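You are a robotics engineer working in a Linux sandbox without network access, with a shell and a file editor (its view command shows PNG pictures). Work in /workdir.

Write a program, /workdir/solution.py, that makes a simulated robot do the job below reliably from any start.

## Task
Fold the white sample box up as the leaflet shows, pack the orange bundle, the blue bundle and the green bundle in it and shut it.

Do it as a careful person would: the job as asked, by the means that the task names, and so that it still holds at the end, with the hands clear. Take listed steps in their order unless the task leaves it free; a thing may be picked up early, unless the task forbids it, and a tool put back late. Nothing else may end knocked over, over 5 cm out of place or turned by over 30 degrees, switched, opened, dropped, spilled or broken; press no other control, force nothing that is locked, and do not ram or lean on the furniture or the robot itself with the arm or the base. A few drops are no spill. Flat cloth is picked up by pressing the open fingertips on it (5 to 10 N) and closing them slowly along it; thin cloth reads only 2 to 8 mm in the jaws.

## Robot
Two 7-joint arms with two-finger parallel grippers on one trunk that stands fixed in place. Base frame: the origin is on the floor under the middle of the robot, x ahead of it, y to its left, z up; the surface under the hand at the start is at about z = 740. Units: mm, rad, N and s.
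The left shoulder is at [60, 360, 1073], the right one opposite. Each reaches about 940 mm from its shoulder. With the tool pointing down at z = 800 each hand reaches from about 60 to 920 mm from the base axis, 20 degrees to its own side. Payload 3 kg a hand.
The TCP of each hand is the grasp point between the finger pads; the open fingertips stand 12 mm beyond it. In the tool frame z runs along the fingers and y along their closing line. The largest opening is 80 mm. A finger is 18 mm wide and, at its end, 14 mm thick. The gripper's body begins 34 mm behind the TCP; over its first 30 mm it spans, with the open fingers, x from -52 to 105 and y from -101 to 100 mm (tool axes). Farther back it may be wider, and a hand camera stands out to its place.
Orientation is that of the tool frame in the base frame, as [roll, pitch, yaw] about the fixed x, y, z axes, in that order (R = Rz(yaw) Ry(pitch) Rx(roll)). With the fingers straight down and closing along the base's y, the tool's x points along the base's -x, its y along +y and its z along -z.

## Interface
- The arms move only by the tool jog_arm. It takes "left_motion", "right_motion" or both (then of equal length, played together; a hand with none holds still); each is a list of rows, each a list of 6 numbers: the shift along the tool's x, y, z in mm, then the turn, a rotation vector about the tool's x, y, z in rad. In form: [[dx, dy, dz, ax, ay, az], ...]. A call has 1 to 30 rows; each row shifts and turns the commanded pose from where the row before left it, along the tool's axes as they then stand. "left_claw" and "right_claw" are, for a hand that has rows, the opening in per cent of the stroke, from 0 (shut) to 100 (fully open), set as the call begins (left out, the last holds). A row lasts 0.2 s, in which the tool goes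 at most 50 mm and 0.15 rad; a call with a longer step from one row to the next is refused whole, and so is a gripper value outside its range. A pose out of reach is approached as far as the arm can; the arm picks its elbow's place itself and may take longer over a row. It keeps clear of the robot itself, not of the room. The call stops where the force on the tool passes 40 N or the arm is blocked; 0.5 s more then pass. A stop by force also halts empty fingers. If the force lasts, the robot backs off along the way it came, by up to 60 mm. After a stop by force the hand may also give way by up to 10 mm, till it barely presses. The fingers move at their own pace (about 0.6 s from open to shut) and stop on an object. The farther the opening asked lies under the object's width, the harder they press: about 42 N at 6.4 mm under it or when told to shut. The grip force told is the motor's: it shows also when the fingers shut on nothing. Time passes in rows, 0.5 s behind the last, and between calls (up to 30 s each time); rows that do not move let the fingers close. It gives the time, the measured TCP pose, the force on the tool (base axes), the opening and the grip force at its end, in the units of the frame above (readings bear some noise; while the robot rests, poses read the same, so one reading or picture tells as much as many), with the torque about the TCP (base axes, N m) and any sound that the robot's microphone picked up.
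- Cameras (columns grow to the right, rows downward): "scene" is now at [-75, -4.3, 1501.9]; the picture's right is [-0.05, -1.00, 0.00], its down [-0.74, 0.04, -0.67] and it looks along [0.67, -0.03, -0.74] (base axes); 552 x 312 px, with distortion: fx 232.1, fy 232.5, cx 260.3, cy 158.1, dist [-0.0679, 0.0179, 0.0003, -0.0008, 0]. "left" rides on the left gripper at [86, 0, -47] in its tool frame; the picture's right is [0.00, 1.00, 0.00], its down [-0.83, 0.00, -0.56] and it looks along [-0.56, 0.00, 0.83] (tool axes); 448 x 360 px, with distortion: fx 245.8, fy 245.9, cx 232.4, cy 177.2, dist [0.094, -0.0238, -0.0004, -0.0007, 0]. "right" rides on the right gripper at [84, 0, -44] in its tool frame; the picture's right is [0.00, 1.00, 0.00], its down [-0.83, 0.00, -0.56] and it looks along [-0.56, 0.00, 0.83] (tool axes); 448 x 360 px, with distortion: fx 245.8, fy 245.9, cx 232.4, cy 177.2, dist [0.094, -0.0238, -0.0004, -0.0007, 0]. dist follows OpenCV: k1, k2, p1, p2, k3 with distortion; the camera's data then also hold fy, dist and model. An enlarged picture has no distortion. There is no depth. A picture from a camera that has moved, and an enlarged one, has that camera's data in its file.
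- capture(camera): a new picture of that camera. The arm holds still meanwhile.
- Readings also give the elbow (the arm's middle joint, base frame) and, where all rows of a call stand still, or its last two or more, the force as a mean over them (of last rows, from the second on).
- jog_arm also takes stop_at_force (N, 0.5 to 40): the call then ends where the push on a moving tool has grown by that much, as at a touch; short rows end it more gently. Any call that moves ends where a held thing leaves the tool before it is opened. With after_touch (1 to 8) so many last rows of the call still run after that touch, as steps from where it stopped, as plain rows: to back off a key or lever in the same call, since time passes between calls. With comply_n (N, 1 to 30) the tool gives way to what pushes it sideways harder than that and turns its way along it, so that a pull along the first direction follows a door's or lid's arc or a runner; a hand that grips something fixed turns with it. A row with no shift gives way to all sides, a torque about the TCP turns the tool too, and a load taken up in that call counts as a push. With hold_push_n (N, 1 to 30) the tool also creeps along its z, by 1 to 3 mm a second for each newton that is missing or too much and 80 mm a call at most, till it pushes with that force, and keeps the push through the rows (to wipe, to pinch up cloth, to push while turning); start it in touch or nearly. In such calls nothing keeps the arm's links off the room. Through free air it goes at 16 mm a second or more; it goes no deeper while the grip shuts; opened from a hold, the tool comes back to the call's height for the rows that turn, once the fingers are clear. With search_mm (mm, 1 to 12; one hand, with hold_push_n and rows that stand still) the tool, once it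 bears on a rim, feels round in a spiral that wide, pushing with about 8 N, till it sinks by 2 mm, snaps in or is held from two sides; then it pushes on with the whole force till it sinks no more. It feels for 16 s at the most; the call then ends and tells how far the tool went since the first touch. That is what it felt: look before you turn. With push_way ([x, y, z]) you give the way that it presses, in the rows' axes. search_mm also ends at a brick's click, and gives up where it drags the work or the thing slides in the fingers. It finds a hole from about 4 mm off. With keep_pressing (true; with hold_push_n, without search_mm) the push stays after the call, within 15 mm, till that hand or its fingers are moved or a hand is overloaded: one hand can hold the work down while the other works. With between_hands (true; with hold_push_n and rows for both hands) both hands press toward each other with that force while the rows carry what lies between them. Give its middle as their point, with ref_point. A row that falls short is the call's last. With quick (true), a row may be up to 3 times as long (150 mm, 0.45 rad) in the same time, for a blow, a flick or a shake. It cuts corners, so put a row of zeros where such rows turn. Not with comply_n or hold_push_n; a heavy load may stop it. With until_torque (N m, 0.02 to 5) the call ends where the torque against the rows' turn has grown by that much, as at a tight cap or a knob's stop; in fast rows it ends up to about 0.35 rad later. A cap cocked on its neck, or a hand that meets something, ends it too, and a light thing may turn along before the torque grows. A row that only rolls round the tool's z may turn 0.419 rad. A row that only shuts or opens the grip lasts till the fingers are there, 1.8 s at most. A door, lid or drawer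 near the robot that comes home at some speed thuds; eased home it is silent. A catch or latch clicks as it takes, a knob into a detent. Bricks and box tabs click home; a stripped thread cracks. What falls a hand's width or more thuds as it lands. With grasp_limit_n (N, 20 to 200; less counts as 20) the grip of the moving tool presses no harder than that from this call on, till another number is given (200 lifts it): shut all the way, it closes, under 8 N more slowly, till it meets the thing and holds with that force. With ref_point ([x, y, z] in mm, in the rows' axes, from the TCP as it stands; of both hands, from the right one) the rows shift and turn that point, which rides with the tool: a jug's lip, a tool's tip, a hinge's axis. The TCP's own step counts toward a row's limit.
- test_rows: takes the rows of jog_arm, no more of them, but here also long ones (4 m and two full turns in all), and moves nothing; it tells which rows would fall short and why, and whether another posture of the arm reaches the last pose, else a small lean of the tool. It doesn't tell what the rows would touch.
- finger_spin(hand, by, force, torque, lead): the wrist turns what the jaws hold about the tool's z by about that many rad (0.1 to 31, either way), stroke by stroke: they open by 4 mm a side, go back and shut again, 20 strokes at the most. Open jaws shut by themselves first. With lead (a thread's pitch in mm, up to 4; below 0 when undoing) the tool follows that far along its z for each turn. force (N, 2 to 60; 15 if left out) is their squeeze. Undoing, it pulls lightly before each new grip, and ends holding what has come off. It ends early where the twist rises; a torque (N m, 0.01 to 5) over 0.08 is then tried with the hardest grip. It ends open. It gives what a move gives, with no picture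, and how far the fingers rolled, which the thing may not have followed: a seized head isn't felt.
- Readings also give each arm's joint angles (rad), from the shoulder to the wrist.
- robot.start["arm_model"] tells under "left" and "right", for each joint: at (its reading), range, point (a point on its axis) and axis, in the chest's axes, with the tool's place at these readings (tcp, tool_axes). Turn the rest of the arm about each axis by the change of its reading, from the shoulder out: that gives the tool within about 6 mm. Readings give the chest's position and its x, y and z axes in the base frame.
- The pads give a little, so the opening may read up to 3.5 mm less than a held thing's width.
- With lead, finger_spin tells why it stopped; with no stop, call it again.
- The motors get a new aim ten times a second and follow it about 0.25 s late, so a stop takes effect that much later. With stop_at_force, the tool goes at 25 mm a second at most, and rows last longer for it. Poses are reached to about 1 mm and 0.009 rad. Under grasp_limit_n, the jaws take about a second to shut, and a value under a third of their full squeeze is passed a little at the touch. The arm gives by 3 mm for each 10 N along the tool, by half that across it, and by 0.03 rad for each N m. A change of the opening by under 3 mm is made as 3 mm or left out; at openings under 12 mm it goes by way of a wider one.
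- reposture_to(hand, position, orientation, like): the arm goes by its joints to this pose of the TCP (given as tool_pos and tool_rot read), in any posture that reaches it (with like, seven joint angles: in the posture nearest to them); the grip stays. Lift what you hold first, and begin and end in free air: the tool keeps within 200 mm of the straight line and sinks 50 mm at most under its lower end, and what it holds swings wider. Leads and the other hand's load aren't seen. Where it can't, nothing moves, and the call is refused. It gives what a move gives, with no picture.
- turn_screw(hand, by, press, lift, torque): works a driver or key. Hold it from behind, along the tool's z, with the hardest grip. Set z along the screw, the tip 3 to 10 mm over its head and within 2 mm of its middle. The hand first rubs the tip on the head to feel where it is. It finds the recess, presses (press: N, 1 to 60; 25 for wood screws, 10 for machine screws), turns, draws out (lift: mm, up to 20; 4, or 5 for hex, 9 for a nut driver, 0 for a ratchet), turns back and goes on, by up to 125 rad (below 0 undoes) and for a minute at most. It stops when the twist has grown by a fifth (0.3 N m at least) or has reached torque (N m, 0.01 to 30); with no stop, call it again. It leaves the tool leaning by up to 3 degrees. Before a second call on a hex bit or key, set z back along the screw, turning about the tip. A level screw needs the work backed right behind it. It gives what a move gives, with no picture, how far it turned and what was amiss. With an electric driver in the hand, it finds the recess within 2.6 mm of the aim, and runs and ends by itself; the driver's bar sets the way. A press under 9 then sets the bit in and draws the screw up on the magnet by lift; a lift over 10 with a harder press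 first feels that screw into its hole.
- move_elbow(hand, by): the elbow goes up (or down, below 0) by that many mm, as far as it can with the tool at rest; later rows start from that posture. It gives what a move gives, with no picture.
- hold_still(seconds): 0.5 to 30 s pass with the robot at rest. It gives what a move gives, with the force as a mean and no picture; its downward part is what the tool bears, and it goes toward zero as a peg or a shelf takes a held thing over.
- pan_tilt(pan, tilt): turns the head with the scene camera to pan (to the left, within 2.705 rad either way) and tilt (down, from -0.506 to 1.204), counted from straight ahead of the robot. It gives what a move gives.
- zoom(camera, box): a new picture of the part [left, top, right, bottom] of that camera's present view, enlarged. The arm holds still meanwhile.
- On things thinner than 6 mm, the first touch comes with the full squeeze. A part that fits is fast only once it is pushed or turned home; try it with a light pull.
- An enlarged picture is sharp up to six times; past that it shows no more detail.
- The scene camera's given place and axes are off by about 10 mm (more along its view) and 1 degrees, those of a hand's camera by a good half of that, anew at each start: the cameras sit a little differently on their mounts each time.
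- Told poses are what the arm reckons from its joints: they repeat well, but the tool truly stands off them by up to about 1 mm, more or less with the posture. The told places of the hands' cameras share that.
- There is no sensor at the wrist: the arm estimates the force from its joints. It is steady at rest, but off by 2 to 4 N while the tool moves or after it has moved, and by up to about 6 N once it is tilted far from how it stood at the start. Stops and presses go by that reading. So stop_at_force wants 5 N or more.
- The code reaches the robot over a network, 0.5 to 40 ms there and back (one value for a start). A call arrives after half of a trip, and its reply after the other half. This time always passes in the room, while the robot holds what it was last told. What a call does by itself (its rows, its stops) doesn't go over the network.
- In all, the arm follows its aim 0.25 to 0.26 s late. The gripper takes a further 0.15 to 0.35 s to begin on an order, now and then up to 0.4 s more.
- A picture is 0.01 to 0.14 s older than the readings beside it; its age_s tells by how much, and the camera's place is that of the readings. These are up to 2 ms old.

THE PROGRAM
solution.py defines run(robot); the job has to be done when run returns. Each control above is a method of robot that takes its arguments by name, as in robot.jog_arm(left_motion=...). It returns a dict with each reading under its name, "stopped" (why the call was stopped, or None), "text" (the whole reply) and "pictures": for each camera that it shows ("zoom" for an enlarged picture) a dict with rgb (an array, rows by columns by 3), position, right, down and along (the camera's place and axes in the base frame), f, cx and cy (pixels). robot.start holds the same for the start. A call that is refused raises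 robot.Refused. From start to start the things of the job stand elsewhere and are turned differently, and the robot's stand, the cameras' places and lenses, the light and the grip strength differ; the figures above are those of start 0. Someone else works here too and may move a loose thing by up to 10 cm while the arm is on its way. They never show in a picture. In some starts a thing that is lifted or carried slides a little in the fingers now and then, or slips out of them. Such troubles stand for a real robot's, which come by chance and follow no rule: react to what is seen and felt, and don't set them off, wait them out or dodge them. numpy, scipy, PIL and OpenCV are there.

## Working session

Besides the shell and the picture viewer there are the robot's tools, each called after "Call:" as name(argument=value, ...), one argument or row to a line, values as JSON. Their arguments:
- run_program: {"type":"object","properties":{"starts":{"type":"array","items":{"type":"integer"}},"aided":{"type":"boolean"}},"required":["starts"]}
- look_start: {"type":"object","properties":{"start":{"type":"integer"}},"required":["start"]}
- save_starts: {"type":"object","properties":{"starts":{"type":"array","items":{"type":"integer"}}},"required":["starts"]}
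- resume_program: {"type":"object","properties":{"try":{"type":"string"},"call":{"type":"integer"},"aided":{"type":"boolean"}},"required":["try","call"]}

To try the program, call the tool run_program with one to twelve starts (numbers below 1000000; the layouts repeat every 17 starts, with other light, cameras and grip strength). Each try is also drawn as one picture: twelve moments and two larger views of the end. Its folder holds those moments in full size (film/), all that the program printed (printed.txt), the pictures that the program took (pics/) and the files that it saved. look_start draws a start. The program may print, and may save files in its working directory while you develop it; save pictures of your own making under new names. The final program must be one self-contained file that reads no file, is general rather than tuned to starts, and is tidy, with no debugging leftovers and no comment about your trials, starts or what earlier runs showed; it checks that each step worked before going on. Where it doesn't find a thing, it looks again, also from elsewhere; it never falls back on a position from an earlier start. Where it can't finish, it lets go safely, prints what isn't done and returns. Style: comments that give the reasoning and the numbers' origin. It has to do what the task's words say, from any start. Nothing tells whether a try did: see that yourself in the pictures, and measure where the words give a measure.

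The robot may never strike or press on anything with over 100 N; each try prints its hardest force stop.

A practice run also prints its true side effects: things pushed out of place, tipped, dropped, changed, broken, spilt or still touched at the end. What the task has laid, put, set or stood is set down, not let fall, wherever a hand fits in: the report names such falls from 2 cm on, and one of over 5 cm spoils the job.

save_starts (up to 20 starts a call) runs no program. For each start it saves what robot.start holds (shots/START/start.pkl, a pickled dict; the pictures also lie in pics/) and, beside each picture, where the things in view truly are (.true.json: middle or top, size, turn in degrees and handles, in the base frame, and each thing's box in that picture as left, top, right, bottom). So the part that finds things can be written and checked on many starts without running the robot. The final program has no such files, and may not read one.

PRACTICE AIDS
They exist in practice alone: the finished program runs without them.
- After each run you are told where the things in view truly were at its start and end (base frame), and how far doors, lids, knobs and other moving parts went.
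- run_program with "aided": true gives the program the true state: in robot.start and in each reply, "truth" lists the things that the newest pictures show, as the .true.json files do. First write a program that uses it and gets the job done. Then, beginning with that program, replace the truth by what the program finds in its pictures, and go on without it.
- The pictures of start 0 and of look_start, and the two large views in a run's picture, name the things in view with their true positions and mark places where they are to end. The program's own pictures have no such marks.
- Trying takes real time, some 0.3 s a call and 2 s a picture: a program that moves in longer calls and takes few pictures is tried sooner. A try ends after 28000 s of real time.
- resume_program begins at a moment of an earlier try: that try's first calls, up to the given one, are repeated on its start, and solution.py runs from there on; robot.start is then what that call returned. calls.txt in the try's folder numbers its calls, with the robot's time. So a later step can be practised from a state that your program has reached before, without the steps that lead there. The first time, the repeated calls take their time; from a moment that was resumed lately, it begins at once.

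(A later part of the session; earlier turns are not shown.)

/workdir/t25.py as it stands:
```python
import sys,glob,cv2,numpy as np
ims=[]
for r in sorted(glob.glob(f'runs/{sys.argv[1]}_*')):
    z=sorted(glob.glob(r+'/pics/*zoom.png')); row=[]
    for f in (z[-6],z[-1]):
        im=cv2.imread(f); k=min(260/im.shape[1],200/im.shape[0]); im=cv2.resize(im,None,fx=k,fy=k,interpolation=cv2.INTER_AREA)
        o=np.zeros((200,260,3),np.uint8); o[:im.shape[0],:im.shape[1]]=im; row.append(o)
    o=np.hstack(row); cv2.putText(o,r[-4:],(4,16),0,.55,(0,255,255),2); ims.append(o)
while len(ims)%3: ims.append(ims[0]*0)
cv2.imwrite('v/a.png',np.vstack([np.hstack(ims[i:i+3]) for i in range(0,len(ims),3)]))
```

View /workdir/v/a.png

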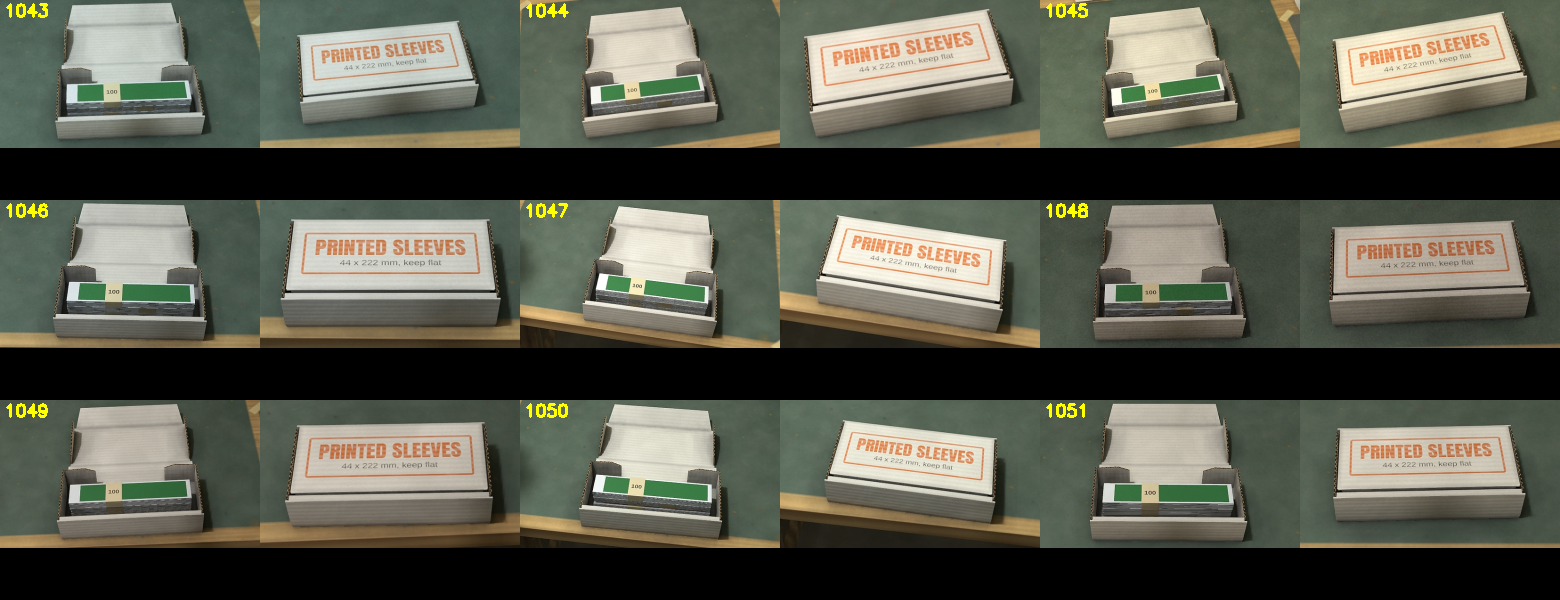

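Call:
run_program(
  starts=[1052,1053,1054,1055,1056,1057,1058,1059],
  aided=false,
)

```text
start 1052: the program ran to its end; ended at 686 s after 421 calls; force stops 0; side effects: none; picture: runs/088_start1052/film.png
truly, at the start (base frame, mm): white sample box middle [591.0, -148.0, 741.0], turned -83.0 degrees; orange bundle middle [624.0, 118.0, 748.0], turned 5.0 degrees; white sample box inside top [593.0, -148.0, 743.0], turned -83.0 degrees; blue bundle middle [582.0, -363.0, 748.0], turned -2.0 degrees; green bundle middle [611.0, 210.0, 748.0], turned -1.0 degrees; white sample box right front ear middle [523.0, -311.0, 741.0], turned to -0.0 degrees (shut 90.0, open 0.0); white sample box left side middle [573.0, 4.0, 741.0], turned to 0.0 degrees (shut 90.0, open 0.0); white sample box left front ear middle [486.0, -7.0, 741.0], turned to -0.0 degrees (shut 90.0, open 0.0); wire staple middle [550.0, -455.0, 757.0], turned -90.0 degrees; white sample box right side middle [610.0, -300.0, 741.0], turned to 0.0 degrees (shut 90.0, open 0.0); black thumb nut middle [600.0, 308.0, 747.0], turned -90.0 degrees; wire staple middle [595.0, -455.0, 757.0], turned -90.0 degrees; white sample box left back ear middle [660.0, 14.0, 741.0], turned to 0.0 degrees (shut 90.0, open 0.0); white sample box wall top middle [474.0, -162.0, 741.0], turned to -0.0 degrees (shut 90.0, open 0.0); white sample box inner wall middle [445.0, -166.0, 741.0], turned to -0.0 degrees (shut 90.0, open 0.0); white sample box front wall middle [504.0, -159.0, 741.0], turned to -0.0 degrees (shut 90.0, open 0.0)
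truly, at the end (base frame, mm): white sample box middle [526.0, -41.0, 741.0], turned -87.0 degrees; orange bundle middle [530.0, -41.0, 751.0], turned -88.0 degrees; white sample box inside top [528.0, -41.0, 743.0], turned -87.0 degrees; blue bundle middle [530.0, -40.0, 767.0], turned 93.0 degrees; green bundle middle [530.0, -40.0, 783.0], turned -88.0 degrees; wire staple middle [550.0, -455.0, 757.0], turned -90.0 degrees; scrap tray middle [490.0, 410.0, 752.0], turned -90.0 degrees; wire staple middle [595.0, -455.0, 757.0], turned -90.0 degrees; wire staple middle [640.0, -455.0, 757.0], turned -90.0 degrees; black thumb nut middle [600.0, 308.0, 747.0], turned -90.0 degrees; clamp bar middle [670.0, 365.0, 744.0], turned 0.0 degrees; long squeegee middle [663.0, 540.0, 768.0], turned -90.0 degrees; black thumb nut middle [670.0, 308.0, 747.0], turned -90.0 degrees; notched rail middle [520.0, -655.0, 753.0], turned -90.0 degrees; white sample box right side middle [532.0, -167.0, 768.0], turned to 90.6 degrees (shut 90.0, open 0.0); white sample box right lid wing middle [536.0, -160.0, 776.0], turned to 96.7 degrees (shut 90.0, open 0.0)
truly, parts that move: white sample box right front ear turns from 90 (shut) to 0 (open) degrees: -0 at the start, -56.3 to 146.5 on the way, 89.6 at the end; white sample box left side turns from 90 (shut) to 0 (open) degrees: 0 at the start, 0 to 153 on the way, 90 at the end; white sample box left front ear turns from 90 (shut) to 0 (open) degrees: -0 at the start, -52.6 to 148.5 on the way, 89.6 at the end; white sample box right side turns from 90 (shut) to 0 (open) degrees: 0 at the start, 0 to 154.1 on the way, 90.6 at the end; white sample box left back ear turns from 90 (shut) to 0 (open) degrees: 0 at the start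, -52.6 to 148.6 on the way, 89.5 at the end; white sample box wall top turns from 90 (shut) to 0 (open) degrees: -0 at the start, -0 to 98.6 on the way, 81.4 at the end; white sample box inner wall turns from 90 (shut) to 0 (open) degrees: -0 at the start, -0 to 111.3 on the way, 97.8 at the end; white sample box front wall turns from 90 (shut) to 0 (open) degrees: -0 at the start, -0.1 to 90.7 on the way, 89.5 at the end
The box is folded, packed and shut.

start 1053: the program ran to its end; ended at 666 s after 423 calls; force stops 0; side effects: none; picture: runs/088_start1053/film.png
truly, at the start (base frame, mm): white sample box middle [604.0, -26.0, 741.0], turned -87.0 degrees; orange bundle middle [708.0, 249.0, 748.0], turned 4.0 degrees; white sample box inside top [606.0, -26.0, 743.0], turned -87.0 degrees; blue bundle middle [695.0, -241.0, 748.0], turned 177.0 degrees; green bundle middle [599.0, 324.0, 748.0], turned -4.0 degrees; wire staple middle [645.0, -355.0, 757.0], turned -90.0 degrees; wire staple middle [600.0, -355.0, 757.0], turned -90.0 degrees; wire staple middle [690.0, -355.0, 757.0], turned -90.0 degrees; white sample box right side middle [613.0, -179.0, 741.0], turned to 0.0 degrees (shut 90.0, open 0.0); white sample box right back ear middle [700.0, -173.0, 741.0], turned to 0.0 degrees (shut 90.0, open 0.0); white sample box right front ear middle [526.0, -183.0, 741.0], turned to -0.0 degrees (shut 90.0, open 0.0); white sample box right lid wing middle [786.0, -157.0, 741.0], turned to 0.0 degrees (shut 90.0, open 0.0); white sample box left side middle [596.0, 127.0, 741.0], turned to 0.0 degrees (shut 90.0, open 0.0); white sample box left front ear middle [508.0, 122.0, 741.0], turned to -0.0 degrees (shut 90.0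, open 0.0); black thumb nut middle [650.0, 408.0, 747.0], turned -90.0 degrees; white sample box left back ear middle [683.0, 132.0, 741.0], turned to 0.0 degrees (shut 90.0, open 0.0)
truly, at the end (base frame, mm): white sample box middle [523.0, 5.0, 741.0], turned -91.0 degrees; orange bundle middle [526.0, 5.0, 751.0], turned -91.0 degrees; white sample box inside top [525.0, 5.0, 743.0], turned -91.0 degrees; blue bundle middle [527.0, 5.0, 767.0], turned -91.0 degrees; wire staple middle [600.0, -355.0, 757.0], turned -90.0 degrees; scrap tray middle [540.0, 510.0, 752.0], turned -90.0 degrees; wire staple middle [645.0, -355.0, 757.0], turned -90.0 degrees; notched rail middle [570.0, -555.0, 753.0], turned -90.0 degrees; black thumb nut middle [650.0, 408.0, 747.0], turned -90.0 degrees; wire staple middle [690.0, -355.0, 757.0], turned -90.0 degrees; clamp bar middle [720.0, 465.0, 744.0], turned 0.0 degrees; white sample box left side middle [526.0, 132.0, 768.0], turned to 90.1 degrees (shut 90.0, open 0.0); white sample box left lid wing middle [530.0, 125.0, 776.0], turned to 95.5 degrees (shut 90.0, open 0.0); white sample box right side middle [520.0, -121.0, 768.0], turned to 90.2 degrees (shut 90.0, open 0.0); white sample box right lid wing middle [524.0, -115.0, 776.0], turned to 96.4 degrees (shut 90.0, open 0.0); white sample box left front ear middle [467.0, 104.0, 768.0], turned to 89.6 degrees (shut 90.0, open 0.0)
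truly, parts that move: white sample box right side turns from 90 (shut) to 0 (open) degrees: 0 at the start, 0 to 154.7 on the way, 90.2 at the end; white sample box right back ear turns from 90 (shut) to 0 (open) degrees: 0 at the start, -58.5 to 148.2 on the way, 89.5 at the end; white sample box right front ear turns from 90 (shut) to 0 (open) degrees: -0 at the start, -58.5 to 147.1 on the way, 89.6 at the end; white sample box right lid wing turns from 90 (shut) to 0 (open) degrees: 0 at the start, 0 to 163.6 on the way, 96.4 at the end; white sample box left side turns from 90 (shut) to 0 (open) degrees: 0 at the start, 0 to 152 on the way, 90.1 at the end; white sample box left front ear turns from 90 (shut) to 0 (open) degrees: -0 at the start, -48.9 to 148.5 on the way, 89.6 at the end; white sample box left back ear turns from 90 (shut) to 0 (open) degrees: 0 at the start, -48.8 to 149 on the way, 89.5 at the end; white sample box left lid wing turns from 90 (shut) to 0 (open) degrees: 0 at the start, 0 to 162.3 on the way, 95.5 at the end
While trying to pack the orange bundle: stopped in row 5 (left hand): the held thing left the tool; the commanded pose is now the measured one
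The box is folded, packed and shut.

start 1054: the program ran to its end; ended at 663 s after 410 calls; force stops 0; side effects: none; picture: runs/088_start1054/film.png
truly, at the start (base frame, mm): white sample box middle [571.0, -52.0, 741.0], turned -90.0 degrees; orange bundle middle [721.0, 168.0, 748.0], turned 3.0 degrees; white sample box inside top [573.0, -52.0, 743.0], turned -90.0 degrees; blue bundle middle [613.0, -315.0, 748.0], turned 14.0 degrees; green bundle middle [671.0, 251.0, 748.0], turned 5.0 degrees; white sample box left front ear middle [483.0, 101.0, 741.0], turned to -0.0 degrees (shut 90.0, open 0.0); white sample box left side middle [571.0, 101.0, 741.0], turned to 0.0 degrees (shut 90.0, open 0.0); white sample box right side middle [572.0, -205.0, 741.0], turned to 0.0 degrees (shut 90.0, open 0.0); white sample box right front ear middle [484.0, -205.0, 741.0], turned to -0.0 degrees (shut 90.0, open 0.0); white sample box left back ear middle [658.0, 101.0, 741.0], turned to 0.0 degrees (shut 90.0, open 0.0); white sample box right back ear middle [659.0, -205.0, 741.0], turned to 0.0 degrees (shut 90.0, open 0.0); black thumb nut middle [650.0, 358.0, 747.0], turned -90.0 degrees; white sample box front wall middle [483.0, -52.0, 741.0], turned to -0.0 degrees (shut 90.0, open 0.0); wire staple middle [600.0, -405.0, 757.0], turned -90.0 degrees; white sample box wall top middle [453.0, -52.0, 741.0], turned to -0.0 degrees (shut 90.0, open 0.0); white sample box left lid wing middle [745.0, 90.0, 741.0], turned to 0.0 degrees (shut 90.0, open 0.0)
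truly, at the end (base frame, mm): white sample box middle [526.0, -57.0, 741.0], turned -84.0 degrees; orange bundle middle [528.0, -57.0, 751.0], turned -84.0 degrees; white sample box inside top [528.0, -57.0, 743.0], turned -84.0 degrees; blue bundle middle [527.0, -57.0, 767.0], turned 95.0 degrees; green bundle middle [530.0, -57.0, 783.0], turned -85.0 degrees; wire staple middle [600.0, -405.0, 757.0], turned -90.0 degrees; scrap tray middle [540.0, 460.0, 752.0], turned -90.0 degrees; wire staple middle [645.0, -405.0, 757.0], turned -90.0 degrees; black thumb nut middle [650.0, 358.0, 747.0], turned -90.0 degrees; wire staple middle [690.0, -405.0, 757.0], turned -90.0 degrees; notched rail middle [570.0, -605.0, 753.0], turned -90.0 degrees; white sample box right side middle [539.0, -182.0, 768.0], turned to 90.6 degrees (shut 90.0, open 0.0); white sample box right lid wing middle [542.0, -176.0, 776.0], turned to 95.5 degrees (shut 90.0, open 0.0); clamp bar middle [720.0, 415.0, 744.0], turned 0.0 degrees; black thumb nut middle [720.0, 358.0, 747.0], turned -90.0 degrees; white sample box right front ear middle [478.0, -159.0, 768.0], turned to 89.6 degrees (shut 90.0, open 0.0)
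truly, parts that move: white sample box left front ear turns from 90 (shut) to 0 (open) degrees: -0 at the start, -57.8 to 146.5 on the way, 89.6 at the end; white sample box left side turns from 90 (shut) to 0 (open) degrees: 0 at the start, 0 to 154.5 on the way, 90.1 at the end; white sample box right side turns from 90 (shut) to 0 (open) degrees: 0 at the start, 0 to 154.9 on the way, 90.6 at the end; white sample box right front ear turns from 90 (shut) to 0 (open) degrees: -0 at the start, -59.1 to 147.2 on the way, 89.6 at the end; white sample box left back ear turns from 90 (shut) to 0 (open) degrees: 0 at the start, -57.8 to 148.4 on the way, 89.5 at the end; white sample box right back ear turns from 90 (shut) to 0 (open) degrees: 0 at the start, -59.1 to 149.1 on the way, 89.5 at the end; white sample box front wall turns from 90 (shut) to 0 (open) degrees: -0 at the start, -0 to 90.7 on the way, 89.5 at the end; white sample box wall top turns from 90 (shut) to 0 (open) degrees: -0 at the start, -0 to 98.7 on the way, 80.7 at the end
The box is folded, packed and shut.

start 1055: the program ran to its end; ended at 684 s after 428 calls; force stops 0; side effects: none; picture: runs/088_start1055/film.png
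truly, at the start (base frame, mm): white sample box middle [582.0, -143.0, 741.0], turned -95.0 degrees; orange bundle middle [574.0, 111.0, 748.0], turned 1.0 degrees; white sample box inside top [584.0, -143.0, 743.0], turned -95.0 degrees; blue bundle middle [593.0, -362.0, 748.0], turned -171.0 degrees; green bundle middle [601.0, 189.0, 748.0], turned 3.0 degrees; wire staple middle [550.0, -455.0, 757.0], turned -90.0 degrees; wire staple middle [595.0, -455.0, 757.0], turned -90.0 degrees; white sample box right side middle [569.0, -296.0, 741.0], turned to 0.0 degrees (shut 90.0, open 0.0); wire staple middle [640.0, -455.0, 757.0], turned -90.0 degrees; white sample box right front ear middle [482.0, -288.0, 741.0], turned to -0.0 degrees (shut 90.0, open 0.0); white sample box right back ear middle [657.0, -303.0, 741.0], turned to 0.0 degrees (shut 90.0, open 0.0); black thumb nut middle [600.0, 308.0, 747.0], turned -90.0 degrees; white sample box left front ear middle [508.0, 17.0, 741.0], turned to -0.0 degrees (shut 90.0, open 0.0); white sample box left side middle [595.0, 10.0, 741.0], turned to 0.0 degrees (shut 90.0, open 0.0); black thumb nut middle [670.0, 308.0, 747.0], turned -90.0 degrees; white sample box right lid wing middle [744.0, -299.0, 741.0], turned to 0.0 degrees (shut 90.0, open 0.0)
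truly, at the end (base frame, mm): white sample box middle [525.0, -39.0, 741.0], turned -87.0 degrees; orange bundle middle [531.0, -39.0, 751.0], turned -87.0 degrees; white sample box inside top [527.0, -39.0, 743.0], turned -87.0 degrees; blue bundle middle [528.0, -40.0, 767.0], turned -87.0 degrees; green bundle middle [528.0, -40.0, 783.0], turned -87.0 degrees; wire staple middle [550.0, -455.0, 757.0], turned -90.0 degrees; scrap tray middle [490.0, 410.0, 752.0], turned -90.0 degrees; wire staple middle [595.0, -455.0, 757.0], turned -90.0 degrees; wire staple middle [640.0, -455.0, 757.0], turned -90.0 degrees; black thumb nut middle [600.0, 308.0, 747.0], turned -90.0 degrees; clamp bar middle [670.0, 365.0, 744.0], turned 0.0 degrees; long squeegee middle [663.0, 540.0, 768.0], turned -90.0 degrees; black thumb nut middle [670.0, 308.0, 747.0], turned -90.0 degrees; notched rail middle [520.0, -655.0, 753.0], turned -90.0 degrees; white sample box right side middle [532.0, -165.0, 768.0], turned to 90.7 degrees (shut 90.0, open 0.0); white sample box right lid wing middle [536.0, -159.0, 776.0], turned to 94.9 degrees (shut 90.0, open 0.0)
truly, parts that move: white sample box right side turns from 90 (shut) to 0 (open) degrees: 0 at the start, 0 to 156.1 on the way, 90.7 at the end; white sample box right front ear turns from 90 (shut) to 0 (open) degrees: -0 at the start, -62.8 to 146.9 on the way, 89.6 at the end; white sample box right back ear turns from 90 (shut) to 0 (open) degrees: 0 at the start, -62.7 to 149.3 on the way, 89.5 at the end; white sample box left front ear turns from 90 (shut) to 0 (open) degrees: -0 at the start, -58.5 to 147.9 on the way, 89.6 at the end; white sample box left side turns from 90 (shut) to 0 (open) degrees: 0 at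 the start, 0 to 154.7 on the way, 90.2 at the end; white sample box right lid wing turns from 90 (shut) to 0 (open) degrees: 0 at the start, 0 to 161.5 on the way, 94.9 at the end; white sample box left lid wing turns from 90 (shut) to 0 (open) degrees: 0 at the start, 0 to 160.4 on the way, 94.4 at the end; white sample box left back ear turns from 90 (shut) to 0 (open) degrees: 0 at the start, -58.4 to 148.6 on the way, 89.5 at the end
The box is folded, packed and shut.

start 1056: the program ran to its end; ended at 720 s after 438 calls; force stops 0; side effects: none; picture: runs/088_start1056/film.png
truly, at the start (base frame, mm): white sample box middle [660.0, -161.0, 741.0], turned 92.0 degrees; orange bundle middle [646.0, 133.0, 748.0], turned -4.0 degrees; white sample box inside top [659.0, -161.0, 743.0], turned 92.0 degrees; blue bundle middle [666.0, -374.0, 748.0], turned -5.0 degrees; green bundle middle [581.0, 208.0, 748.0], turned 0.0 degrees; white sample box left back ear middle [577.0, -317.0, 741.0], turned to 0.0 degrees (shut 90.0, open 0.0); white sample box left side middle [665.0, -314.0, 741.0], turned to 0.0 degrees (shut 90.0, open 0.0); wire staple middle [595.0, -455.0, 757.0], turned -90.0 degrees; wire staple middle [640.0, -455.0, 757.0], turned -90.0 degrees; wire staple middle [550.0, -455.0, 757.0], turned -90.0 degrees; white sample box left lid wing middle [490.0, -307.0, 741.0], turned to 0.0 degrees (shut 90.0, open 0.0); white sample box left front ear middle [752.0, -311.0, 741.0], turned to -0.0 degrees (shut 90.0, open 0.0); white sample box right side middle [656.0, -8.0, 741.0], turned to 0.0 degrees (shut 90.0, open 0.0); white sample box back wall middle [572.0, -164.0, 741.0], turned to -0.0 degrees (shut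 90.0, open 0.0); white sample box right front ear middle [743.0, -5.0, 741.0], turned to -0.0 degrees (shut 90.0, open 0.0); black thumb nut middle [670.0, 308.0, 747.0], turned -90.0 degrees
truly, at the end (base frame, mm): white sample box middle [528.0, -39.0, 741.0], turned -88.0 degrees; orange bundle middle [531.0, -38.0, 751.0], turned -88.0 degrees; white sample box inside top [529.0, -39.0, 743.0], turned -88.0 degrees; blue bundle middle [533.0, -39.0, 767.0], turned 93.0 degrees; green bundle middle [531.0, -40.0, 783.0], turned -88.0 degrees; wire staple middle [550.0, -455.0, 757.0], turned -90.0 degrees; scrap tray middle [490.0, 410.0, 752.0], turned -90.0 degrees; wire staple middle [595.0, -455.0, 757.0], turned -90.0 degrees; wire staple middle [640.0, -455.0, 757.0], turned -90.0 degrees; black thumb nut middle [600.0, 308.0, 747.0], turned -90.0 degrees; clamp bar middle [670.0, 365.0, 744.0], turned 0.0 degrees; long squeegee middle [663.0, 540.0, 768.0], turned -90.0 degrees; black thumb nut middle [670.0, 308.0, 747.0], turned -90.0 degrees; notched rail middle [520.0, -655.0, 753.0], turned -90.0 degrees; white sample box right side middle [533.0, -166.0, 768.0], turned to 90.2 degrees (shut 90.0, open 0.0); white sample box right lid wing middle [537.0, -159.0, 775.0], turned to 95.7 degrees (shut 90.0, open 0.0)
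truly, parts that move: white sample box left back ear turns from 90 (shut) to 0 (open) degrees: 0 at the start, -65 to 147.4 on the way, 89.5 at the end; white sample box left side turns from 90 (shut) to 0 (open) degrees: 0 at the start, 0 to 156.8 on the way, 89.8 at the end; white sample box left lid wing turns from 90 (shut) to 0 (open) degrees: 0 at the start, 0 to 165 on the way, 97.4 at the end; white sample box left front ear turns from 90 (shut) to 0 (open) degrees: -0 at the start, -65.1 to 147.9 on the way, 89.6 at the end; white sample box right side turns from 90 (shut) to 0 (open) degrees: 0 at the start, 0 to 155 on the way, 90.2 at the end; white sample box back wall turns from 90 (shut) to 0 (open) degrees: -0 at the start, -1.3 to 90.5 on the way, 87.6 at the end; white sample box right front ear turns from 90 (shut) to 0 (open) degrees: -0 at the start, -59.3 to 147.7 on the way, 89.6 at the end; white sample box front wall turns from 90 (shut) to 0 (open) degrees: -0 at the start, -0.2 to 90.7 on the way, 89.5 at the end
The box is folded, packed and shut.

start 1057: the program ran to its end; ended at 673 s after 419 calls; force stops 0; side effects: none; picture: runs/088_start1057/film.png
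truly, at the start (base frame, mm): white sample box middle [587.0, -117.0, 741.0], turned -90.0 degrees; orange bundle middle [646.0, 127.0, 748.0], turned 2.0 degrees; white sample box inside top [589.0, -117.0, 743.0], turned -90.0 degrees; blue bundle middle [599.0, -349.0, 748.0], turned -161.0 degrees; green bundle middle [756.0, 216.0, 748.0], turned 0.0 degrees; white sample box right front ear middle [500.0, -270.0, 741.0], turned to -0.0 degrees (shut 90.0, open 0.0); white sample box left front ear middle [499.0, 36.0, 741.0], turned to -0.0 degrees (shut 90.0, open 0.0); white sample box left side middle [587.0, 36.0, 741.0], turned to 0.0 degrees (shut 90.0, open 0.0); black thumb nut middle [650.0, 308.0, 747.0], turned -90.0 degrees; white sample box right side middle [587.0, -270.0, 741.0], turned to 0.0 degrees (shut 90.0, open 0.0); white sample box left back ear middle [675.0, 36.0, 741.0], turned to 0.0 degrees (shut 90.0, open 0.0); wire staple middle [600.0, -455.0, 757.0], turned -90.0 degrees; black thumb nut middle [720.0, 308.0, 747.0], turned -90.0 degrees; white sample box wall top middle [469.0, -117.0, 741.0], turned to -0.0 degrees (shut 90.0, open 0.0); white sample box front wall middle [499.0, -117.0, 741.0], turned to -0.0 degrees (shut 90.0, open 0.0); scrap tray middle [540.0, 410.0, 752.0], turned -90.0 degrees
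truly, at the end (base frame, mm): white sample box middle [528.0, -42.0, 741.0], turned -88.0 degrees; orange bundle middle [530.0, -41.0, 751.0], turned -88.0 degrees; white sample box inside top [530.0, -42.0, 743.0], turned -88.0 degrees; blue bundle middle [531.0, -42.0, 767.0], turned -88.0 degrees; green bundle middle [530.0, -41.0, 783.0], turned -88.0 degrees; scrap tray middle [540.0, 410.0, 752.0], turned -90.0 degrees; wire staple middle [600.0, -455.0, 757.0], turned -90.0 degrees; wire staple middle [645.0, -455.0, 757.0], turned -90.0 degrees; wire staple middle [690.0, -455.0, 757.0], turned -90.0 degrees; black thumb nut middle [650.0, 308.0, 747.0], turned -90.0 degrees; clamp bar middle [720.0, 365.0, 744.0], turned 0.0 degrees; white sample box right side middle [533.0, -168.0, 768.0], turned to 90.1 degrees (shut 90.0, open 0.0); white sample box right lid wing middle [536.0, -161.0, 776.0], turned to 96.6 degrees (shut 90.0, open 0.0); notched rail middle [570.0, -655.0, 753.0], turned -90.0 degrees; long squeegee middle [713.0, 540.0, 768.0], turned -90.0 degrees; black thumb nut middle [720.0, 308.0, 747.0], turned -90.0 degrees
truly, parts that move: white sample box right front ear turns from 90 (shut) to 0 (open) degrees: -0 at the start, -61.7 to 148.2 on the way, 89.6 at the end; white sample box left front ear turns from 90 (shut) to 0 (open) degrees: -0 at the start, -57 to 148.3 on the way, 89.6 at the end; white sample box left side turns from 90 (shut) to 0 (open) degrees: 0 at the start, 0 to 154.3 on the way, 90.2 at the end; white sample box right side turns from 90 (shut) to 0 (open) degrees: 0 at the start, 0 to 155.7 on the way, 90.1 at the end; white sample box left back ear turns from 90 (shut) to 0 (open) degrees: 0 at the start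, -57 to 149.5 on the way, 89.5 at the end; white sample box wall top turns from 90 (shut) to 0 (open) degrees: -0 at the start, -0 to 98.6 on the way, 81.5 at the end; white sample box front wall turns from 90 (shut) to 0 (open) degrees: -0 at the start, -0 to 90.6 on the way, 89.5 at the end; white sample box right back ear turns from 90 (shut) to 0 (open) degrees: 0 at the start, -61.6 to 147.7 on the way, 89.5 at the end
The box is folded, packed and shut.

start 1058: the program ran to its end; ended at 705 s after 433 calls; force stops 0; side effects: none; picture: runs/088_start1058/film.png
truly, at the start (base frame, mm): white sample box middle [563.0, -58.0, 741.0], turned -84.0 degrees; orange bundle middle [602.0, 170.0, 748.0], turned 177.0 degrees; white sample box inside top [565.0, -58.0, 743.0], turned -84.0 degrees; blue bundle middle [670.0, -310.0, 748.0], turned 167.0 degrees; green bundle middle [691.0, 268.0, 748.0], turned 175.0 degrees; wire staple middle [595.0, -405.0, 757.0], turned -90.0 degrees; wire staple middle [550.0, -405.0, 757.0], turned -90.0 degrees; wire staple middle [640.0, -405.0, 757.0], turned -90.0 degrees; white sample box right side middle [580.0, -210.0, 741.0], turned to 0.0 degrees (shut 90.0, open 0.0); white sample box left back ear middle [633.0, 104.0, 741.0], turned to 0.0 degrees (shut 90.0, open 0.0); white sample box left side middle [546.0, 94.0, 741.0], turned to 0.0 degrees (shut 90.0, open 0.0); black thumb nut middle [600.0, 358.0, 747.0], turned -90.0 degrees; white sample box right back ear middle [667.0, -200.0, 741.0], turned to 0.0 degrees (shut 90.0, open 0.0); white sample box right front ear middle [493.0, -220.0, 741.0], turned to -0.0 degrees (shut 90.0, open 0.0); black thumb nut middle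 [670.0, 358.0, 747.0], turned -90.0 degrees; white sample box left lid wing middle [721.0, 102.0, 741.0], turned to 0.0 degrees (shut 90.0, open 0.0)
truly, at the end (base frame, mm): white sample box middle [527.0, -41.0, 741.0], turned -88.0 degrees; orange bundle middle [531.0, -41.0, 751.0], turned 92.0 degrees; white sample box inside top [529.0, -41.0, 743.0], turned -88.0 degrees; blue bundle middle [530.0, -41.0, 767.0], turned -88.0 degrees; green bundle middle [531.0, -41.0, 783.0], turned 92.0 degrees; wire staple middle [550.0, -405.0, 757.0], turned -90.0 degrees; scrap tray middle [490.0, 460.0, 752.0], turned -90.0 degrees; wire staple middle [595.0, -405.0, 757.0], turned -90.0 degrees; wire staple middle [640.0, -405.0, 757.0], turned -90.0 degrees; black thumb nut middle [600.0, 358.0, 747.0], turned -90.0 degrees; clamp bar middle [670.0, 415.0, 744.0], turned 0.0 degrees; black thumb nut middle [670.0, 358.0, 747.0], turned -90.0 degrees; notched rail middle [520.0, -605.0, 753.0], turned -90.0 degrees; long squeegee middle [663.0, 590.0, 768.0], turned -90.0 degrees; white sample box right lid wing middle [535.0, -160.0, 776.0], turned to 95.8 degrees (shut 90.0, open 0.0); white sample box right side middle [532.0, -167.0, 768.0], turned to 90.0 degrees (shut 90.0, open 0.0)
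truly, parts that move: white sample box right side turns from 90 (shut) to 0 (open) degrees: 0 at the start, 0 to 155.1 on the way, 90 at the end; white sample box left back ear turns from 90 (shut) to 0 (open) degrees: 0 at the start, -51.4 to 148.2 on the way, 89.5 at the end; white sample box left side turns from 90 (shut) to 0 (open) degrees: 0 at the start, 0 to 152.7 on the way, 89.9 at the end; white sample box right back ear turns from 90 (shut) to 0 (open) degrees: 0 at the start, -59.7 to 149.8 on the way, 89.5 at the end; white sample box right front ear turns from 90 (shut) to 0 (open) degrees: -0 at the start, -59.8 to 144.3 on the way, 89.6 at the end; white sample box left lid wing turns from 90 (shut) to 0 (open) degrees: 0 at the start, 0 to 160 on the way, 94.3 at the end; white sample box lid turns from 90 (shut) to 0 (open) degrees: -0 at the start, -0 to 91.5 on the way, 91.5 at the end; white sample box lid flap turns from 90 (shut) to 0 (open) degrees: -0 at the start, -0 to 102.9 on the way, 88.1 at the end
While making room: stopped in row 2 (left hand): the held thing left the tool; the commanded pose is now the measured one
The box is folded, packed and shut.

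start 1059: the program ran to its end; ended at 685 s after 419 calls; force stops 0; side effects: none; picture: runs/088_start1059/film.png
truly, at the start (base frame, mm): white sample box middle [582.0, -170.0, 741.0], turned -68.0 degrees; orange bundle middle [711.0, 88.0, 748.0], turned -170.0 degrees; white sample box inside top [583.0, -169.0, 743.0], turned -68.0 degrees; blue bundle middle [679.0, -400.0, 748.0], turned 2.0 degrees; green bundle middle [680.0, 182.0, 748.0], turned 0.0 degrees; white sample box left side middle [525.0, -28.0, 741.0], turned to 0.0 degrees (shut 90.0, open 0.0); white sample box right front ear middle [557.0, -345.0, 741.0], turned to -0.0 degrees (shut 90.0, open 0.0); white sample box left front ear middle [444.0, -60.0, 741.0], turned to -0.0 degrees (shut 90.0, open 0.0); wire staple middle [600.0, -505.0, 757.0], turned -90.0 degrees; white sample box left back ear middle [607.0, 4.0, 741.0], turned to 0.0 degrees (shut 90.0, open 0.0); wire staple middle [645.0, -505.0, 757.0], turned -90.0 degrees; white sample box right side middle [638.0, -312.0, 741.0], turned to 0.0 degrees (shut 90.0, open 0.0); wire staple middle [690.0, -505.0, 757.0], turned -90.0 degrees; white sample box inner wall middle [445.0, -224.0, 741.0], turned to -0.0 degrees (shut 90.0, open 0.0); white sample box wall top middle [472.0, -214.0, 741.0], turned to -0.0 degrees (shut 90.0, open 0.0); white sample box left lid wing middle [691.0, 25.0, 741.0], turned to 0.0 degrees (shut 90.0, open 0.0)
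truly, at the end (base frame, mm): white sample box middle [527.0, -37.0, 741.0], turned -87.0 degrees; orange bundle middle [526.0, -37.0, 751.0], turned 93.0 degrees; white sample box inside top [529.0, -37.0, 743.0], turned -87.0 degrees; blue bundle middle [530.0, -37.0, 767.0], turned 93.0 degrees; green bundle middle [528.0, -37.0, 783.0], turned -87.0 degrees; scrap tray middle [540.0, 360.0, 752.0], turned -90.0 degrees; wire staple middle [600.0, -505.0, 757.0], turned -90.0 degrees; wire staple middle [645.0, -505.0, 757.0], turned -90.0 degrees; wire staple middle [690.0, -505.0, 757.0], turned -90.0 degrees; new rubber middle [534.0, 625.0, 744.0], turned -90.0 degrees; black thumb nut middle [650.0, 258.0, 747.0], turned -90.0 degrees; long squeegee middle [713.0, 490.0, 768.0], turned -90.0 degrees; white sample box right lid wing middle [537.0, -157.0, 776.0], turned to 94.1 degrees (shut 90.0, open 0.0); white sample box right side middle [534.0, -163.0, 768.0], turned to 90.7 degrees (shut 90.0, open 0.0); clamp bar middle [720.0, 315.0, 744.0], turned 0.0 degrees; white sample box right front ear middle [474.0, -137.0, 768.0], turned to 89.6 degrees (shut 90.0, open 0.0)
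truly, parts that move: white sample box left side turns from 90 (shut) to 0 (open) degrees: 0 at the start, 0 to 155.6 on the way, 90.7 at the end; white sample box right front ear turns from 90 (shut) to 0 (open) degrees: -0 at the start, -60 to 147.6 on the way, 89.6 at the end; white sample box left front ear turns from 90 (shut) to 0 (open) degrees: -0 at the start, -61.2 to 147 on the way, 89.6 at the end; white sample box left back ear turns from 90 (shut) to 0 (open) degrees: 0 at the start, -61.2 to 149 on the way, 89.5 at the end; white sample box right side turns from 90 (shut) to 0 (open) degrees: 0 at the start, 0 to 155.2 on the way, 90.7 at the end; white sample box inner wall turns from 90 (shut) to 0 (open) degrees: -0 at the start, -0 to 109.6 on the way, 97.3 at the end; white sample box wall top turns from 90 (shut) to 0 (open) degrees: -0 at the start, -0 to 98.6 on the way, 81.8 at the end; white sample box left lid wing turns from 90 (shut) to 0 (open) degrees: 0 at the start, 0 to 163.8 on the way, 96.5 at the end
The box is folded, packed and shut.
```

```bash
cd /workdir && cmp solution.py final.py && echo same && python3 t25.py 088; wc -l solution.py; grep -n -i -E "truth|open\(|imwrite|\.save\(|pickle|debug|start [0-9]|trial" solution.py | head -20
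```

```text
same
1821 solution.py
```

View /workdir/v/a.png

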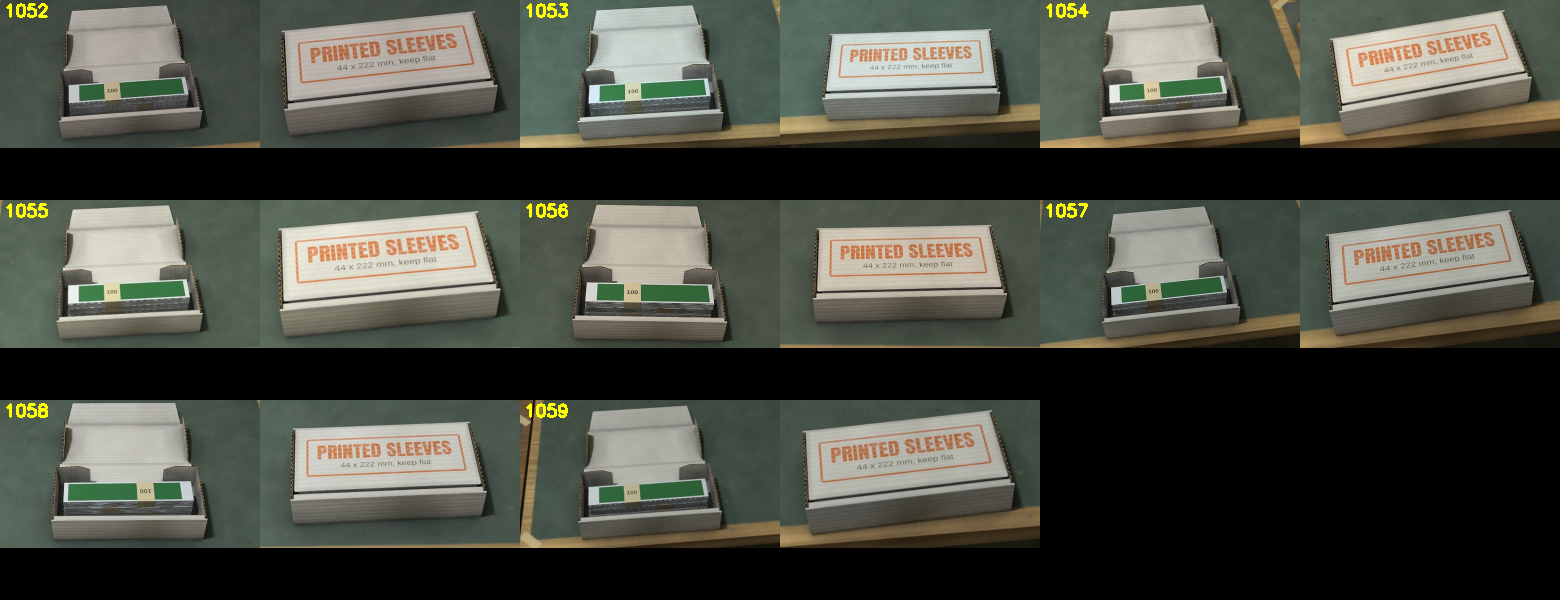

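```bash
cd /workdir && cat t25.py; ls -la v/a.png; ls -d */088* */*088* 2>/dev/null | head
```

```text
import sys,glob,cv2,numpy as np
ims=[]
for r in sorted(glob.glob(f'runs/{sys.argv[1]}_*')):
    z=sorted(glob.glob(r+'/pics/*zoom.png')); row=[]
    for f in (z[-6],z[-1]):
        im=cv2.imread(f); k=min(260/im.shape[1],200/im.shape[0]); im=cv2.resize(im,None,fx=k,fy=k,interpolation=cv2.INTER_AREA)
        o=np.zeros((200,260,3),np.uint8); o[:im.shape[0],:im.shape[1]]=im; row.append(o)
    o=np.hstack(row); cv2.putText(o,r[-4:],(4,16),0,.55,(0,255,255),2); ims.append(o)
while len(ims)%3: ims.append(ims[0]*0)
cv2.imwrite('v/a.png',np.vstack([np.hstack(ims[i:i+3]) for i in range(0,len(ims),3)]))
-rw-r--r-- 1 agent agent 825350 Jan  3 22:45 v/a.png
runs/088_start1052
runs/088_start1052
runs/088_start1053
runs/088_start1053
runs/088_start1054
runs/088_start1054
runs/088_start1055
runs/088_start1055
runs/088_start1056
runs/088_start1056
```

```bash
cd /workdir && ls runs/088_start1058; for r in runs/087_* runs/088_*; do echo "== $r"; cat $r/printed.txt | cut -c1-220 | tail -12; done
```

```text
calls.txt
film
film.png
pics
printed.txt
solution.py
== runs/087_start1043
While trying to pack the green bundle: stopped in row 4 (left hand): the held thing left the tool; the commanded pose is now the measured one
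The box is folded, packed and shut.
== runs/087_start1044
The box is folded, packed and shut.
== runs/087_start1045
While trying to lock the front wall: stopped in row 2 (left hand): the force on the tool passed its limit at 46 N (the readings are from after the stop); the commanded pose is now the measured one
The box is folded, packed and shut.
== runs/087_start1046
The box is folded, packed and shut.
== runs/087_start1047
The box is folded, packed and shut.
== runs/087_start1048
The box is folded, packed and shut.
== runs/087_start1049
The box is folded, packed and shut.
== runs/087_start1050
The box is folded, packed and shut.
== runs/087_start1051
While trying to pack the orange bundle: stopped in row 4 (left hand): the held thing left the tool; the commanded pose is now the measured one
The box is folded, packed and shut.
== runs/088_start1052
The box is folded, packed and shut.
== runs/088_start1053
While trying to pack the orange bundle: stopped in row 5 (left hand): the held thing left the tool; the commanded pose is now the measured one
The box is folded, packed and shut.
== runs/088_start1054
The box is folded, packed and shut.
== runs/088_start1055
The box is folded, packed and shut.
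== runs/088_start1056
The box is folded, packed and shut.
== runs/088_start1057
The box is folded, packed and shut.
== runs/088_start1058
While making room: stopped in row 2 (left hand): the held thing left the tool; the commanded pose is now the measured one
The box is folded, packed and shut.
== runs/088_start1059
The box is folded, packed and shut.
```

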